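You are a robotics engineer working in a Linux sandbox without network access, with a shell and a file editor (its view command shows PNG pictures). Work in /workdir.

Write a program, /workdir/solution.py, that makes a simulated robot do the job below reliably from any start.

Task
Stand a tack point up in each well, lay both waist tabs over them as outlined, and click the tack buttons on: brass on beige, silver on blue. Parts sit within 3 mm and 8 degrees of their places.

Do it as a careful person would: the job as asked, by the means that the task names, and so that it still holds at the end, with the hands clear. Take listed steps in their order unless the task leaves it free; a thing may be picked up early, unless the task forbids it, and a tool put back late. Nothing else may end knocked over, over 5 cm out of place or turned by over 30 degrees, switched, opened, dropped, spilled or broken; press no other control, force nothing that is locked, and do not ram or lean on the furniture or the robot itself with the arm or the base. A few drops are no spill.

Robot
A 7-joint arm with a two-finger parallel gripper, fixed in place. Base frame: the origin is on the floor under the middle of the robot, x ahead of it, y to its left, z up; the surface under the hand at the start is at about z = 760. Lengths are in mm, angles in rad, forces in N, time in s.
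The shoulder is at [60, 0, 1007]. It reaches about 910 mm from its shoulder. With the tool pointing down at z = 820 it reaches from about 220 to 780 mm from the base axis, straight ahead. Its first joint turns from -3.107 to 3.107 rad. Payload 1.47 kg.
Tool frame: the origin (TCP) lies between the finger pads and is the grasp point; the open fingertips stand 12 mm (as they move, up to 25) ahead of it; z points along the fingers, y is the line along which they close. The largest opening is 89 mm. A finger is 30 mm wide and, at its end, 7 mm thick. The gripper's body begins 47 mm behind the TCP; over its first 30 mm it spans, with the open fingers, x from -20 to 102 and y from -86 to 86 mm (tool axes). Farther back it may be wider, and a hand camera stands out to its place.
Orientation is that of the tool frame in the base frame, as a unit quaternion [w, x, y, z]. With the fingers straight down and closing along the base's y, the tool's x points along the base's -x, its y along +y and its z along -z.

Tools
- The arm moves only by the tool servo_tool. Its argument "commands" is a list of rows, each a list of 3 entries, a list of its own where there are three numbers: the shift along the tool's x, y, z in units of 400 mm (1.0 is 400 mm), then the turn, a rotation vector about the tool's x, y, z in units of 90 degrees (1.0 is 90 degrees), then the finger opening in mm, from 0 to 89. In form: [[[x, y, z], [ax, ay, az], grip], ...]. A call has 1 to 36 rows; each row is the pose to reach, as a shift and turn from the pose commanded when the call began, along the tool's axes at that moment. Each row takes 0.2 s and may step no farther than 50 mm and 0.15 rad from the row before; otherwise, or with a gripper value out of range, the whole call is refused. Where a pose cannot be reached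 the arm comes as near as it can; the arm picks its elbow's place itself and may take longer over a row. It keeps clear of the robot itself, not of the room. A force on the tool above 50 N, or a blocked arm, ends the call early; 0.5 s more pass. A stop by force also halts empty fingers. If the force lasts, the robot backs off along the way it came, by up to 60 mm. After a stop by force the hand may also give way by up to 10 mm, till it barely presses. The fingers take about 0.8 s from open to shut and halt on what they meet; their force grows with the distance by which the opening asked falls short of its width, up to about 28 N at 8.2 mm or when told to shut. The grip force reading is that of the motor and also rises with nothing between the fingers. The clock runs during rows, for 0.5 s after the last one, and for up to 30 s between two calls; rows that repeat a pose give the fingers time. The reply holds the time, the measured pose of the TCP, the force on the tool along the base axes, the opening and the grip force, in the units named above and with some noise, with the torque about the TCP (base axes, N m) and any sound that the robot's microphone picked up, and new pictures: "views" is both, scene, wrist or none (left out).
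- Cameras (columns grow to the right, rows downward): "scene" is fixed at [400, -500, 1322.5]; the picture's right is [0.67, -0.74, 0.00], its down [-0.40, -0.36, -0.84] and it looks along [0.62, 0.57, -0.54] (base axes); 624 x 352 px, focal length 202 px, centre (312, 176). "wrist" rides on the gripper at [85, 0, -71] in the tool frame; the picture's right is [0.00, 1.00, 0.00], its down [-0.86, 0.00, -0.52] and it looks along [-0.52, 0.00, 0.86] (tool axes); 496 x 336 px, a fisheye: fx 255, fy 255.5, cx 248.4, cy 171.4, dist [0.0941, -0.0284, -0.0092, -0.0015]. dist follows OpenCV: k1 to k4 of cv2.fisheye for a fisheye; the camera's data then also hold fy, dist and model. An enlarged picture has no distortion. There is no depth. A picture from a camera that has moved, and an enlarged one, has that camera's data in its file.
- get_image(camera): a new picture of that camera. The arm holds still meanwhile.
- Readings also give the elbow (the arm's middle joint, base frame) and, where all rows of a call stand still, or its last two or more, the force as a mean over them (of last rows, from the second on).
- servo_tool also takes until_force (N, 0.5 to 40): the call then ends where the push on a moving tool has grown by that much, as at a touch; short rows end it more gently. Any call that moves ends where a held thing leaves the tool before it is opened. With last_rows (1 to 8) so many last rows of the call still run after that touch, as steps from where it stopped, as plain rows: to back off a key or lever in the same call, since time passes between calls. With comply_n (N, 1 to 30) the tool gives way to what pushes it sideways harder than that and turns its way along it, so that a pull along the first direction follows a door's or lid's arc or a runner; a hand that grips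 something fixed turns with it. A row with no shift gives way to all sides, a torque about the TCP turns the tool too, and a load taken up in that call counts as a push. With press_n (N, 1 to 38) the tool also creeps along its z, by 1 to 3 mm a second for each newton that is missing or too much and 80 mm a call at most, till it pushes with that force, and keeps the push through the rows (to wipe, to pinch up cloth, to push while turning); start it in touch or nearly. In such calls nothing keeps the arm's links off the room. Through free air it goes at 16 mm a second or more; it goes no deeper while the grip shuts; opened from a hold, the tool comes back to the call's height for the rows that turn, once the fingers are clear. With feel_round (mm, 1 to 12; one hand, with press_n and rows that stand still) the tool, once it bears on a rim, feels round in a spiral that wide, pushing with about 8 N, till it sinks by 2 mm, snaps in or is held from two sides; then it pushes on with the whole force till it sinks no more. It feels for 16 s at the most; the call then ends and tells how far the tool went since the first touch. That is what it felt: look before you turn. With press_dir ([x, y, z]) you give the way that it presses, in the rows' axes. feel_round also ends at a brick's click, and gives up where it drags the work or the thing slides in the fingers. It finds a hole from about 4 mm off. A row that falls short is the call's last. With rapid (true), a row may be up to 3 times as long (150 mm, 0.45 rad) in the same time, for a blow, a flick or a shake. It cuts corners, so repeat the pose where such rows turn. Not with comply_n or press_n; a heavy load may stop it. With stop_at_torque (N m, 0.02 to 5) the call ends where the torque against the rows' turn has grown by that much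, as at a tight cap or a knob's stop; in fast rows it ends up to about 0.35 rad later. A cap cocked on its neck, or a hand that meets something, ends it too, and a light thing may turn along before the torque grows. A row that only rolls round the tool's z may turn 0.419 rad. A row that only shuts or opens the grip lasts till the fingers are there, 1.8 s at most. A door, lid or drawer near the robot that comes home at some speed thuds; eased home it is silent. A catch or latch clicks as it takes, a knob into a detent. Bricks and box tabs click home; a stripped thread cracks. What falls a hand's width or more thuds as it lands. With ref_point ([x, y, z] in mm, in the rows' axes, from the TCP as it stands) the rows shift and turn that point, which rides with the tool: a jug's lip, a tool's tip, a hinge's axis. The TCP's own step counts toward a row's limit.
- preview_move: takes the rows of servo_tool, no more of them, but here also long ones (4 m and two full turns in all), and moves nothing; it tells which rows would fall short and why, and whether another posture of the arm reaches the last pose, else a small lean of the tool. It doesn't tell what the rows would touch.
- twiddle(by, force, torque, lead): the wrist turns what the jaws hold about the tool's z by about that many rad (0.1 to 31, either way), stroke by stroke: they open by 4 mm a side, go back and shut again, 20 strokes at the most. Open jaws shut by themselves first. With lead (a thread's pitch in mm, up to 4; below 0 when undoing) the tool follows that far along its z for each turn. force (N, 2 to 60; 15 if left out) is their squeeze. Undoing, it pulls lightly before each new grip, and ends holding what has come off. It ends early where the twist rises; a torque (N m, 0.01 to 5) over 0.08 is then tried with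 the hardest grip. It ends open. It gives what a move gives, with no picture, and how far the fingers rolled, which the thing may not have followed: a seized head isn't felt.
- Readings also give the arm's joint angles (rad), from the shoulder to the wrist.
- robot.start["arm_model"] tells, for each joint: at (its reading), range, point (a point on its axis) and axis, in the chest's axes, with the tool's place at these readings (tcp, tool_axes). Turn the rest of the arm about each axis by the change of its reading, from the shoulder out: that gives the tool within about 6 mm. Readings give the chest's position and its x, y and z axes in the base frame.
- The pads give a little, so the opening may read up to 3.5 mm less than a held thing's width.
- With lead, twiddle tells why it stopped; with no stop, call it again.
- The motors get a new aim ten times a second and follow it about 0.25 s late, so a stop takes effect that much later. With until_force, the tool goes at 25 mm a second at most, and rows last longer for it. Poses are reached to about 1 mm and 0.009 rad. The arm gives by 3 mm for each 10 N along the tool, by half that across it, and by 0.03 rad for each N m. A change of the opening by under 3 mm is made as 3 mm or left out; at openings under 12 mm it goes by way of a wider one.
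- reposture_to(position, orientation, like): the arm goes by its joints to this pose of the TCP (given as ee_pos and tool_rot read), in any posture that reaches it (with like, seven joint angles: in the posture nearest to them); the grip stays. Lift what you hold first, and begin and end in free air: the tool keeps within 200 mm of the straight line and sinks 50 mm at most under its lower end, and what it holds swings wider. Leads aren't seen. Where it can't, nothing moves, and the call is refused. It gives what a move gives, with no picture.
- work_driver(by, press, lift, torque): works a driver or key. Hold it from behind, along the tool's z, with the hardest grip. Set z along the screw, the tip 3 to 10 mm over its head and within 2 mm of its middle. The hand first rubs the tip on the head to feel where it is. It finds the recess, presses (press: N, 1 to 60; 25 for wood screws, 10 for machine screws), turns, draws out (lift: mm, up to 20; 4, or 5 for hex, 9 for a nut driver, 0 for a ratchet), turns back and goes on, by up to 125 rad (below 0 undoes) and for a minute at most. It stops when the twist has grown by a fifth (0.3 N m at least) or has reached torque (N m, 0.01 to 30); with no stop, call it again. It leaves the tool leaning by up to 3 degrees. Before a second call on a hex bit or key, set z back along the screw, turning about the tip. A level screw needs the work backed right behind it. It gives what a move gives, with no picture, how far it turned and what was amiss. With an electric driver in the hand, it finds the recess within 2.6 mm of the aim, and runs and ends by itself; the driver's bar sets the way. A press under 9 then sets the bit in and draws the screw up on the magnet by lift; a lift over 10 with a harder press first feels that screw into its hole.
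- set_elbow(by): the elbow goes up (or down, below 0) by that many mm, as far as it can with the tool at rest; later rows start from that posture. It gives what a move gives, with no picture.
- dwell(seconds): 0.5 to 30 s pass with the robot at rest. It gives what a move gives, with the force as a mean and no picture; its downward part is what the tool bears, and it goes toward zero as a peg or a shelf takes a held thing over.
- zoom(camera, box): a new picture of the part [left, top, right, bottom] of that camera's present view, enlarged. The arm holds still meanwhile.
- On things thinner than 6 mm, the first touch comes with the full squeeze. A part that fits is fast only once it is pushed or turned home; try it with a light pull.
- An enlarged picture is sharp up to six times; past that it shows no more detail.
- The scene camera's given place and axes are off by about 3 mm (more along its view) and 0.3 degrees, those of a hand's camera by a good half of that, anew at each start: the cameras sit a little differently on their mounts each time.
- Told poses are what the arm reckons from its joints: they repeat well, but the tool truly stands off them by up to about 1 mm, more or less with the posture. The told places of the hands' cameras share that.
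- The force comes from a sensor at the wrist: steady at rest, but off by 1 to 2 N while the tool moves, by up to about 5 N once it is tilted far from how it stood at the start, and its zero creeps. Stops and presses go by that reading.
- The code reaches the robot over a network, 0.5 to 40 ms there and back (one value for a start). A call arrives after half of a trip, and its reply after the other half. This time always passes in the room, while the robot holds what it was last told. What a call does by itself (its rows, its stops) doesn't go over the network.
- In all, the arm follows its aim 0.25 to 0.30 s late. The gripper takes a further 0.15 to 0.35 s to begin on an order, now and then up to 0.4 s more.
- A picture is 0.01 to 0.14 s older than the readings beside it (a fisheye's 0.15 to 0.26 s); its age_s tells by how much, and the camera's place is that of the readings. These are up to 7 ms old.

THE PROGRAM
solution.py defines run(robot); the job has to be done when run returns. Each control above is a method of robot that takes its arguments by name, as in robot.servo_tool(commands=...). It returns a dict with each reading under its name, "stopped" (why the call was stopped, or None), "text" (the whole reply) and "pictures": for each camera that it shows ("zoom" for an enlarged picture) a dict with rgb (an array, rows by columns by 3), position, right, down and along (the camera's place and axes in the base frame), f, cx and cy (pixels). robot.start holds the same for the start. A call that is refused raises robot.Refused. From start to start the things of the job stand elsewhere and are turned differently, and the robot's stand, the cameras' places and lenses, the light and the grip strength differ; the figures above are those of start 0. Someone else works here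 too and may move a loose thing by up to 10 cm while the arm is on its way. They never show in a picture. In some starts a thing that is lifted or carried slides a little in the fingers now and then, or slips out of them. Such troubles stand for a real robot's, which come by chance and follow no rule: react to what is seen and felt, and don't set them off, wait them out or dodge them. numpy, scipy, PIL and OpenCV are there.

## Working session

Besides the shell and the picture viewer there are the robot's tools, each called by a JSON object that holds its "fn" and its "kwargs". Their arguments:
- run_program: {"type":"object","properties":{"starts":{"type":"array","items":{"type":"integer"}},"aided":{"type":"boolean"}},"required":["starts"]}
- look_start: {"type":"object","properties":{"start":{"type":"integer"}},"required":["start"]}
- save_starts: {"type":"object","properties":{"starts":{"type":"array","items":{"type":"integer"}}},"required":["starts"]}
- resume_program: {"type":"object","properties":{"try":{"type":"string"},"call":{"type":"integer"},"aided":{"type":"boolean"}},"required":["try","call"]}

Start 0 reads:
t: 0.0
ee_pos: [434.0, 236.8, 998.2]
tool_rot: [0.0, -0.001, 1.0, 0.0]
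force: [0.0, 0.0, 0.0]
torque: [0.0, 0.0, 0.0]
opening: 88.7
finger_force: 0.1
joint angles: [0.581, -0.108, -0.017, 2.07, -0.003, 1.18, -2.578]
elbow: [78.1, 11.0, 1304.1]
chest position: [-0.2, -0.0, 1006.9]
chest axes: [[1.0, 0.0004, 0.0], [-0.0004, 1.0, 0.0], [0.0, 0.0, 1.0]]
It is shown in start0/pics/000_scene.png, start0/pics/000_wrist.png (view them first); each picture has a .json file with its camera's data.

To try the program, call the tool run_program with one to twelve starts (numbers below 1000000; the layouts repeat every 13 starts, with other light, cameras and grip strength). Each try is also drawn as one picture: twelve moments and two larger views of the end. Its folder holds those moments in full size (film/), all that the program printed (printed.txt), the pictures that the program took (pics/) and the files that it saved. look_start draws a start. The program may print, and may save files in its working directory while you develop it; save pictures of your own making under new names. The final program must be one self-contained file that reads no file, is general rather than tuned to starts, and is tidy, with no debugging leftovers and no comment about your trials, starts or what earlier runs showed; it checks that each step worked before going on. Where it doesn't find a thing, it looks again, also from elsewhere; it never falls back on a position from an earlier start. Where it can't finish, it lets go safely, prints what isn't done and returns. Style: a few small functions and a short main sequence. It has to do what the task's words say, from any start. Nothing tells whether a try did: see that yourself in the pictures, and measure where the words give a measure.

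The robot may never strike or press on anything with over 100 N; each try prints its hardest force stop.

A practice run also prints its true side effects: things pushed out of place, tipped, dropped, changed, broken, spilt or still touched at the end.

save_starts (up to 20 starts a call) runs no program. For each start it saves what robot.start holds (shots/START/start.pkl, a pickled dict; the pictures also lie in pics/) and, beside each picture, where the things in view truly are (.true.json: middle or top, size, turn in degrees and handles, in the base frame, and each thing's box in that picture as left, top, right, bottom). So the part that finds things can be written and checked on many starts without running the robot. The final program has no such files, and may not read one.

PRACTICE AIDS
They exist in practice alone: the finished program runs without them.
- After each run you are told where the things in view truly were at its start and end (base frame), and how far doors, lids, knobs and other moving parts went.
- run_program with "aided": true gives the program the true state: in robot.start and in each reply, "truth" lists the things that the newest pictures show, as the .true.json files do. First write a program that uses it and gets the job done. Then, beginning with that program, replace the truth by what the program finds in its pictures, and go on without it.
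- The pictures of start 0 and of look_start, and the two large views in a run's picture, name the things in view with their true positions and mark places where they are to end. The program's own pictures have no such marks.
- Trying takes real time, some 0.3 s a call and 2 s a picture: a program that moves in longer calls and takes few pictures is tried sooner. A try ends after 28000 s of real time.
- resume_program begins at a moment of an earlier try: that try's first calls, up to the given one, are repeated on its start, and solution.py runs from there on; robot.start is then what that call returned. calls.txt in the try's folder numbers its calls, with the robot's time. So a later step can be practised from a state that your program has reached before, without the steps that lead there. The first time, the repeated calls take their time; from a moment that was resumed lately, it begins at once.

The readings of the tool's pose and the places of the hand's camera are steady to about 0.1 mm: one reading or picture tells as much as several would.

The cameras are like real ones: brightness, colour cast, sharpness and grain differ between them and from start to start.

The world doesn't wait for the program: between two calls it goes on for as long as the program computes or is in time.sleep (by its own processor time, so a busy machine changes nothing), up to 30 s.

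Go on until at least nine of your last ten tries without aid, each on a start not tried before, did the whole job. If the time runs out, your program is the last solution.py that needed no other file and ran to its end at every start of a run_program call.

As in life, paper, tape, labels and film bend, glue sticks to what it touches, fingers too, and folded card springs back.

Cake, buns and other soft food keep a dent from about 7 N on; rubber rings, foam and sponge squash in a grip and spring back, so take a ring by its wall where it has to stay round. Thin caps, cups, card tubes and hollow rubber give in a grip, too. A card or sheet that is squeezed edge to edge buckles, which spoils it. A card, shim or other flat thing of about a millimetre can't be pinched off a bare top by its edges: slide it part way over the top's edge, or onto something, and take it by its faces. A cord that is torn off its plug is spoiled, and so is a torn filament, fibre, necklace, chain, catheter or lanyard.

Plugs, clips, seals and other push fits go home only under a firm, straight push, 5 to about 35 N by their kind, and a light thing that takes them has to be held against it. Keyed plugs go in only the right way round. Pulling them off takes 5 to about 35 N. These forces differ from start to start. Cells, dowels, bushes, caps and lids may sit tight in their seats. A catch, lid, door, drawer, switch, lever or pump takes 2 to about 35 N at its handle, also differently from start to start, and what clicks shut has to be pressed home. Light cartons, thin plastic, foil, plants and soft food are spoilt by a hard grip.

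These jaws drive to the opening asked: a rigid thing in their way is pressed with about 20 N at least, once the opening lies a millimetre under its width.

```bash
cd /workdir; ls -laR . | head -50; cat start0/pics/*.json; nproc; free -g; python3 -c "import cv2, scipy, numpy; print(cv2.__version__, scipy.__version__, numpy.__version__)"; pip list 2>/dev/null
```

```text
.:
total 16
drwxr-xr-x  4 agent agent 4096 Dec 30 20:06 .
drwxr-xr-x 22 root  root  4096 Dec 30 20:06 ..
drwxr-xr-x  2 agent agent 4096 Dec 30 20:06 pics
drwxr-xr-x  3 agent agent 4096 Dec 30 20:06 start0

./pics:
total 8
drwxr-xr-x 2 agent agent 4096 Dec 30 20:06 .
drwxr-xr-x 4 agent agent 4096 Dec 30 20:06 ..

./start0:
total 12
drwxr-xr-x 3 agent agent 4096 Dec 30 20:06 .
drwxr-xr-x 4 agent agent 4096 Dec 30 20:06 ..
drwxr-xr-x 2 agent agent 4096 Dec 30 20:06 pics

./start0/pics:
total 596
drwxr-xr-x 2 agent agent   4096 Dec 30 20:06 .
drwxr-xr-x 3 agent agent   4096 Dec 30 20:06 ..
-rw-r--r-- 1 agent agent    196 Jan  1  1970 000_scene.json
-rw-r--r-- 1 agent agent 315484 Jan  1  1970 000_scene.png
-rw-r--r-- 1 agent agent    269 Jan  1  1970 000_wrist.json
-rw-r--r-- 1 agent agent 274310 Jan  1  1970 000_wrist.png
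{"position": [400.0, -500.0, 1322.5], "right": [0.6746, -0.7382, 0.0], "down": [-0.399, -0.3646, -0.8414], "along": [0.6211, 0.5676, -0.5405], "f": 202.0, "cx": 312.0, "cy": 176.0, "age_s": 0.095}{"position": [348.6, 237.0, 1068.7], "right": [-0.0019, 1.0, -0.0], "down": [0.8552, 0.0016, 0.5182], "along": [0.5182, 0.0009, -0.8552], "f": 255.0, "cx": 248.4, "cy": 171.4, "fy": 255.5, "dist": [0.0941, -0.0284, -0.0092, -0.0015], "model": "fisheye", "age_s": 0.183}2
               total        used        free      shared  buff/cache   available
Mem:               3           0           3           0           0           3
Swap:              0           0           0
4.12.0 1.16.1 2.3.5
```

View /workdir/start0/pics/000_scene.png

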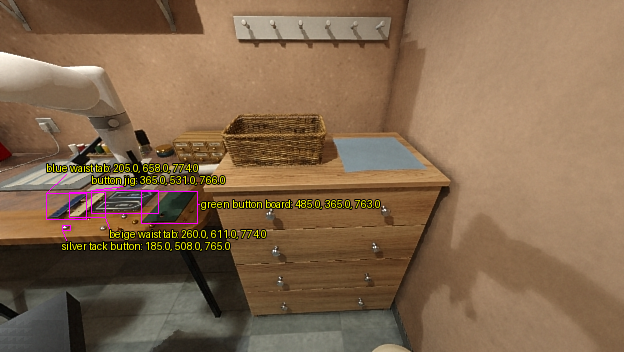

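View /workdir/start0/pics/000_wrist.png

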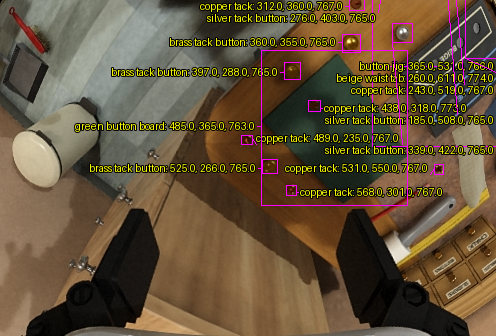

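{"fn": "save_starts", "kwargs": {"starts": [0,1,2,3,4,5,6,7,8,9,10,11,12]}}

```text
shots/0: start.pkl, pics/000_scene.true.json, pics/000_wrist.true.json
shots/1: start.pkl, pics/000_scene.true.json, pics/000_wrist.true.json
shots/2: start.pkl, pics/000_scene.true.json, pics/000_wrist.true.json
shots/3: start.pkl, pics/000_scene.true.json, pics/000_wrist.true.json
shots/4: start.pkl, pics/000_scene.true.json, pics/000_wrist.true.json
shots/5: start.pkl, pics/000_scene.true.json, pics/000_wrist.true.json
shots/6: start.pkl, pics/000_scene.true.json, pics/000_wrist.true.json
shots/7: start.pkl, pics/000_scene.true.json, pics/000_wrist.true.json
shots/8: start.pkl, pics/000_scene.true.json, pics/000_wrist.true.json
shots/9: start.pkl, pics/000_scene.true.json, pics/000_wrist.true.json
shots/10: start.pkl, pics/000_scene.true.json, pics/000_wrist.true.json
shots/11: start.pkl, pics/000_scene.true.json, pics/000_wrist.true.json
shots/12: start.pkl, pics/000_scene.true.json, pics/000_wrist.true.json
```

{"fn": "look_start", "kwargs": {"start": 1}}

```text
t: 0.0
ee_pos: [216.1, 405.6, 1074.8]
tool_rot: [0.001, -0.001, 1.0, 0.0]
force: [0.0, 0.0, 0.0]
torque: [0.0, 0.0, 0.0]
opening: 88.8
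finger_force: 0.1
joint angles: [1.194, -0.152, 0.009, 1.897, 0.0, 1.395, -1.941]
elbow: [62.1, 6.9, 1305.1]
chest position: [-0.0, -0.1, 1006.9]
chest axes: [[1.0, 0.0004, 0.0], [-0.0004, 1.0, 0.0], [0.0, 0.0, 1.0]]
pictures: runs/002_start1/pics/000_scene.png, runs/002_start1/pics/000_wrist.png
```

```bash
cd /workdir; ls -R shots/0 runs; python3 -c "
import json
for c in ['scene','wrist']:
    d=json.load(open(f'shots/0/pics/000_{c}.true.json'))
    print(type(d))
    for t in (d if isinstance(d,list) else d.items()): print(t)
import pickle
s=pickle.load(open('shots/0/start.pkl','rb'))
for k,v in s.items():
    if k!='pictures': print(k,v)
"
```

```text
runs:
002_start1

runs/002_start1:
pics

runs/002_start1/pics:
000_scene.json
000_scene.png
000_wrist.json
000_wrist.png

shots/0:
pics
start.pkl

shots/0/pics:
000_scene.json
000_scene.png
000_scene.true.json
000_wrist.json
000_wrist.png
000_wrist.true.json
<class 'dict'>
('time_s', 0.0)
('things', [{'name': 'button jig', 'centre': [365.0, 531.0, 766.0], 'size': [180.0, 128.0, 13.0], 'yaw': -45.0, 'tilt': 0, 'foot_top_z': [760.0, 773.0], 'box': [91, 190, 158, 213]}, {'name': 'beige waist tab', 'centre': [260.0, 611.0, 774.0], 'size': [153.0, 36.0, 4.0], 'yaw': 50.0, 'tilt': 0, 'foot_top_z': [772.0, 776.0], 'box': [69, 192, 105, 217]}, {'name': 'copper tack', 'centre': [438.0, 318.0, 773.0], 'size': [14.0, 14.0, 15.0], 'yaw': -125.0, 'tilt': 0, 'foot_top_z': [766.0, 781.0]}, {'name': 'copper tack', 'centre': [312.0, 360.0, 767.0], 'size': [14.0, 14.0, 15.0], 'yaw': -88.0, 'tilt': 0, 'foot_top_z': [760.0, 775.0]}, {'name': 'copper tack', 'centre': [568.0, 301.0, 767.0], 'size': [14.0, 14.0, 15.0], 'yaw': -33.0, 'tilt': 0, 'foot_top_z': [760.0, 775.0]}, {'name': 'blue waist tab', 'centre': [205.0, 658.0, 774.0], 'size':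 [153.0, 36.0, 4.0], 'yaw': 50.0, 'tilt': 0, 'foot_top_z': [772.0, 776.0], 'box': [46, 193, 86, 219]}, {'name': 'copper tack', 'centre': [489.0, 235.0, 767.0], 'size': [14.0, 14.0, 15.0], 'yaw': -47.0, 'tilt': 0, 'foot_top_z': [760.0, 775.0]}, {'name': 'copper tack', 'centre': [243.0, 519.0, 767.0], 'size': [14.0, 14.0, 15.0], 'yaw': -32.0, 'tilt': 0, 'foot_top_z': [760.0, 775.0]}, {'name': 'copper tack', 'centre': [531.0, 550.0, 767.0], 'size': [14.0, 14.0, 15.0], 'yaw': -83.0, 'tilt': 0, 'foot_top_z': [760.0, 775.0]}, {'name': 'brass tack button', 'centre': [360.0, 355.0, 765.0], 'size': [19.0, 18.0, 11.0], 'yaw': -33.0, 'tilt': 0, 'foot_top_z': [760.0, 771.0]}, {'name': 'brass tack button', 'centre': [525.0, 266.0, 765.0], 'size': [19.0, 18.0, 11.0], 'yaw': 95.0, 'tilt': 0, 'foot_top_z': [760.0, 771.0]}, {'name': 'brass tack button', 'centre': [397.0, 288.0, 765.0], 'size': [19.0, 18.0, 11.0], 'yaw': 72.0, 'tilt': 0, 'foot_top_z': [760.0, 771.0]}, {'name': 'silver tack button', 'centre': [276.0, 403.0, 765.0], 'size': [19.0, 18.0, 11.0], 'yaw': -72.0, 'tilt': 0, 'foot_top_z': [760.0, 771.0]}, {'name': 'silver tack button', 'centre': [185.0, 508.0, 765.0], 'size': [19.0, 18.0, 11.0], 'yaw': 15.0, 'tilt': 0, 'foot_top_z': [760.0, 771.0], 'box': [62, 225, 70, 230]}, {'name': 'silver tack button', 'centre': [339.0, 422.0, 765.0], 'size': [19.0, 18.0, 11.0], 'yaw': 0.0, 'tilt': 0, 'foot_top_z': [760.0, 771.0]}, {'name': 'green button board', 'centre': [485.0, 365.0, 763.0], 'size': [125.0, 190.0, 6.0], 'yaw': -45.0, 'tilt': 0, 'foot_top_z': [760.0, 766.0], 'box': [141, 191, 197, 223]}])
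<class 'dict'>
('time_s', 0.0)
('things', [{'name': 'button jig', 'centre': [365.0, 531.0, 766.0], 'size': [180.0, 128.0, 13.0], 'yaw': -45.0, 'tilt': 0, 'foot_top_z': [760.0, 773.0], 'box': [372, -41, 519, 146]}, {'name': 'beige waist tab', 'centre': [260.0, 611.0, 774.0], 'size': [153.0, 36.0, 4.0], 'yaw': 50.0, 'tilt': 0, 'foot_top_z': [772.0, 776.0], 'box': [465, -50, 529, 58]}, {'name': 'copper tack', 'centre': [438.0, 318.0, 773.0], 'size': [14.0, 14.0, 15.0], 'yaw': -125.0, 'tilt': 0, 'foot_top_z': [766.0, 781.0], 'box': [308, 100, 320, 111]}, {'name': 'copper tack', 'centre': [312.0, 360.0, 767.0], 'size': [14.0, 14.0, 15.0], 'yaw': -88.0, 'tilt': 0, 'foot_top_z': [760.0, 775.0], 'box': [349, -4, 364, 10]}, {'name': 'copper tack', 'centre': [568.0, 301.0, 767.0], 'size': [14.0, 14.0, 15.0], 'yaw': -33.0, 'tilt': 0, 'foot_top_z': [760.0, 775.0], 'box': [286, 185, 296, 195]}, {'name': 'blue waist tab', 'centre': [205.0, 658.0, 774.0], 'size': [153.0, 36.0, 4.0], 'yaw': 50.0, 'tilt': 0, 'foot_top_z': [772.0, 776.0]}, {'name': 'copper tack', 'centre': [489.0, 235.0, 767.0], 'size': [14.0, 14.0, 15.0], 'yaw': -47.0, 'tilt': 0, 'foot_top_z': [760.0, 775.0], 'box': [241, 135, 252, 144]}, {'name': 'copper tack', 'centre': [243.0, 519.0, 767.0], 'size': [14.0, 14.0, 15.0], 'yaw': -32.0, 'tilt': 0, 'foot_top_z': [760.0, 775.0], 'box': [455, -27, 473, -9]}, {'name': 'copper tack', 'centre': [531.0, 550.0, 767.0], 'size': [14.0, 14.0, 15.0], 'yaw': -83.0, 'tilt': 0, 'foot_top_z': [760.0, 775.0], 'box': [434, 164, 443, 174]}, {'name': 'brass tack button', 'centre': [360.0, 355.0, 765.0], 'size': [19.0, 18.0, 11.0], 'yaw': -33.0, 'tilt': 0, 'foot_top_z': [760.0, 771.0], 'box': [342, 34, 360, 52]}, {'name': 'brass tack button', 'centre': [525.0, 266.0, 765.0], 'size': [19.0, 18.0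, 11.0], 'yaw': 95.0, 'tilt': 0, 'foot_top_z': [760.0, 771.0], 'box': [262, 159, 277, 173]}, {'name': 'brass tack button', 'centre': [397.0, 288.0, 765.0], 'size': [19.0, 18.0, 11.0], 'yaw': 72.0, 'tilt': 0, 'foot_top_z': [760.0, 771.0], 'box': [284, 62, 300, 79]}, {'name': 'silver tack button', 'centre': [276.0, 403.0, 765.0], 'size': [19.0, 18.0, 11.0], 'yaw': -72.0, 'tilt': 0, 'foot_top_z': [760.0, 771.0], 'box': [382, -32, 404, -10]}, {'name': 'silver tack button', 'centre': [185.0, 508.0, 765.0], 'size': [19.0, 18.0, 11.0], 'yaw': 15.0, 'tilt': 0, 'foot_top_z': [760.0, 771.0], 'box': [444, -72, 471, -45]}, {'name': 'silver tack button', 'centre': [339.0, 422.0, 765.0], 'size': [19.0, 18.0, 11.0], 'yaw': 0.0, 'tilt': 0, 'foot_top_z': [760.0, 771.0], 'box': [392, 23, 412, 42]}, {'name': 'green button board', 'centre': [485.0, 365.0, 763.0], 'size': [125.0, 190.0, 6.0], 'yaw': -45.0, 'tilt': 0, 'foot_top_z': [760.0, 766.0], 'box': [261, 50, 407, 205]}])
stopped None
text t: 0.0
ee_pos: [434.0, 236.8, 998.2]
tool_rot: [0.0, -0.001, 1.0, 0.0]
force: [0.0, 0.0, 0.0]
torque: [0.0, 0.0, 0.0]
opening: 88.7
finger_force: 0.1
joint angles: [0.581, -0.108, -0.017, 2.07, -0.003, 1.18, -2.578]
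elbow: [78.1, 11.0, 1304.1]
chest position: [-0.2, -0.0, 1006.9]
chest axes: [[1.0, 0.0004, 0.0], [-0.0004, 1.0, 0.0], [0.0, 0.0, 1.0]]
t 0.0
ee_pos [434.0, 236.8, 998.2]
tool_rot [0.0, -0.001, 1.0, 0.0]
force [0.0, 0.0, 0.0]
torque [0.0, 0.0, 0.0]
opening 88.7
finger_force 0.1
joint angles [0.581, -0.108, -0.017, 2.07, -0.003, 1.18, -2.578]
elbow [78.1, 11.0, 1304.1]
chest position [-0.2, -0.0, 1006.9]
chest axes [[1.0, 0.0004, 0.0], [-0.0004, 1.0, 0.0], [0.0, 0.0, 1.0]]
arm_model {'at': [0.58154, -0.10786, -0.01693, 2.06996, -0.00262, 1.17984, -2.5775], 'range': [[-3.05433, 3.05433], [-2.02458, 2.05949], [-3.05433, 3.05433], [-0.05236, 3.15905], [-3.05433, 3.05433], [-1.65806, 3.10669], [-3.05433, 3.05433]], 'point': [[60.0, 0.0, 0.0], [60.0, 0.0, 0.0], [33.6, -17.3, 291.3], [77.7, 10.6, 296.9], [370.1, 195.9, 238.0], [370.1, 195.9, 238.0], [434.3, 236.6, 141.0]], 'axis': [[0.0, 0.0, 1.0], [-0.5493, 0.8356, 0.0], [-0.09, -0.0591, 0.9942], [-0.5351, 0.8448, 0.0018], [0.7806, 0.4953, -0.3813], [-0.536, 0.8442, -0.0006], [0.0002, -0.0006, -1.0]], 'slides': [False, False, False, False, False, False, False], 'tcp': [434.3, 236.5, -8.8], 'tool_axes': [[-1.0, -0.0016, -0.0002], [-0.0016, 1.0, -0.0006], [0.0002, -0.0006, -1.0]]}
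```

View /workdir/runs/002_start1/pics/000_scene.png

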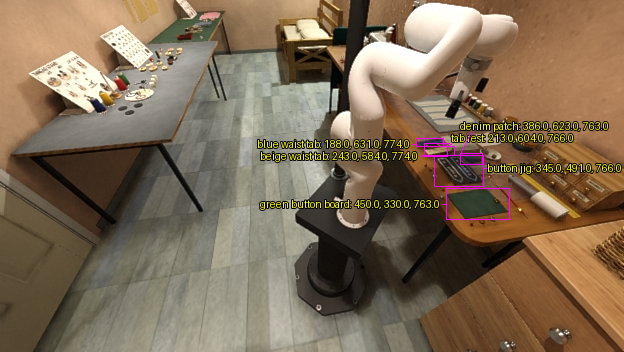

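View /workdir/runs/002_start1/pics/000_wrist.png

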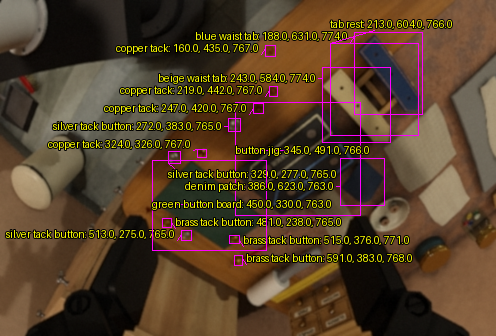

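```bash
cd /workdir; mkdir -p v; python3 -c "
import cv2, numpy as np, json,pickle
ims=[cv2.imread(f'shots/{i}/pics/000_wrist.png') for i in range(13)]
print([im.shape for im in ims])
ims=[cv2.resize(im,(496,336)) for im in ims]
ims+= [np.zeros_like(ims[0])]*3
g=np.vstack([np.hstack(ims[r*4:r*4+4]) for r in range(4)])
cv2.imwrite('v/w.png',g)
ims=[cv2.imread(f'shots/{i}/pics/000_scene.png') for i in range(13)]
print([im.shape for im in ims])
ims=[cv2.resize(im,(624,352)) for im in ims]
ims+= [np.zeros_like(ims[0])]*2
g=np.vstack([np.hstack(ims[r*3:r*3+3]) for r in range(5)])
cv2.imwrite('v/s.png',g)
for i in range(13):
    s=pickle.load(open(f'shots/{i}/start.pkl','rb'))
    print('=====',i,s['ee_pos'],s['tool_rot'],s['joint angles'],s['chest position'])
    w=s['pictures']['wrist']; print({k:v for k,v in w.items() if k!='rgb'})
    seen={}
    for c in ['scene','wrist']:
        for t in json.load(open(f'shots/{i}/pics/000_{c}.true.json'))['things']:
            seen[(t['name'],tuple(t['centre']))]=t
    import collections
    cnt=collections.Counter(k[0] for k in seen)
    print(dict(cnt))
    for k in sorted(seen):
        t=seen[k]
        if 'tack' not in k[0]: print('  ',t['name'],t['centre'],t['size'],t['yaw'],t['tilt'],t['foot_top_z'])
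    print('   ',{(k[0],tuple(seen[k]['size']),seen[k]['tilt'],tuple(seen[k]['foot_top_z'])) for k in seen if 'tack' in k[0]})
"
```

```text
[(336, 496, 3), (336, 496, 3), (336, 496, 3), (336, 496, 3), (336, 496, 3), (336, 496, 3), (336, 496, 3), (336, 496, 3), (336, 496, 3), (336, 496, 3), (336, 496, 3), (336, 496, 3), (336, 496, 3)]
[(352, 624, 3), (352, 624, 3), (352, 624, 3), (352, 624, 3), (352, 624, 3), (352, 624, 3), (352, 624, 3), (352, 624, 3), (352, 624, 3), (352, 624, 3), (352, 624, 3), (352, 624, 3), (352, 624, 3)]
===== 0 [434.0, 236.8, 998.2] [0.0, -0.001, 1.0, 0.0] [0.581, -0.108, -0.017, 2.07, -0.003, 1.18, -2.578] [-0.2, -0.0, 1006.9]
{'position': array([ 348.6,  237. , 1068.7]), 'right': array([-0.0019,  1.    , -0.    ]), 'down': array([0.8552, 0.0016, 0.5182]), 'along': array([ 0.5182,  0.0009, -0.8552]), 'f': 255.0, 'cx': 248.4, 'cy': 171.4, 'fy': 255.5, 'dist': array([ 0.0941, -0.0284, -0.0092, -0.0015]), 'model': 'fisheye', 'age_s': 0.183}
{'button jig': 1, 'beige waist tab': 1, 'copper tack': 6, 'blue waist tab': 1, 'brass tack button': 3, 'silver tack button': 3, 'green button board': 1}
   beige waist tab [260.0, 611.0, 774.0] [153.0, 36.0, 4.0] 50.0 0 [772.0, 776.0]
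   blue waist tab [205.0, 658.0, 774.0] [153.0, 36.0, 4.0] 50.0 0 [772.0, 776.0]
   button jig [365.0, 531.0, 766.0] [180.0, 128.0, 13.0] -45.0 0 [760.0, 773.0]
   green button board [485.0, 365.0, 763.0] [125.0, 190.0, 6.0] -45.0 0 [760.0, 766.0]
    {('brass tack button', (19.0, 18.0, 11.0), 0, (760.0, 771.0)), ('copper tack', (14.0, 14.0, 15.0), 0, (760.0, 775.0)), ('silver tack button', (19.0, 18.0, 11.0), 0, (760.0, 771.0)), ('copper tack', (14.0, 14.0, 15.0), 0, (766.0, 781.0))}
===== 1 [216.1, 405.6, 1074.8] [0.001, -0.001, 1.0, 0.0] [1.194, -0.152, 0.009, 1.897, 0.0, 1.395, -1.941] [-0.0, -0.1, 1006.9]
{'position': array([ 131.5,  404.5, 1145.3]), 'right': array([-1.9e-03,  1.0e+00,  4.0e-04]), 'down': array([0.8552, 0.0015, 0.5182]), 'along': array([ 0.5182,  0.0013, -0.8552]), 'f': 255.0, 'cx': 248.4, 'cy': 171.4, 'fy': 255.5, 'dist': array([ 0.0941, -0.0284, -0.0092, -0.0015]), 'model': 'fisheye', 'age_s': 0.228}
{'button jig': 1, 'beige waist tab': 1, 'copper tack': 4, 'blue waist tab': 1, 'brass tack button': 3, 'silver tack button': 3, 'tab rest': 1, 'green button board': 1, 'denim patch': 1}
   beige waist tab [243.0, 584.0, 774.0] [153.0, 36.0, 4.0] 49.0 0 [772.0, 776.0]
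   blue waist tab [188.0, 631.0, 774.0] [153.0, 36.0, 4.0] 49.0 0 [772.0, 776.0]
   button jig [345.0, 491.0, 766.0] [180.0, 128.0, 13.0] -47.0 0 [760.0, 773.0]Traceback (most recent call last):
  File "<string>", line 28, in <module>
    if 'tack' not in k[0]: print('  ',t['name'],t['centre'],t['size'],t['yaw'],t['tilt'],t['foot_top_z'])
                                                            ~^^^^^^^^
KeyError: 'size'
```

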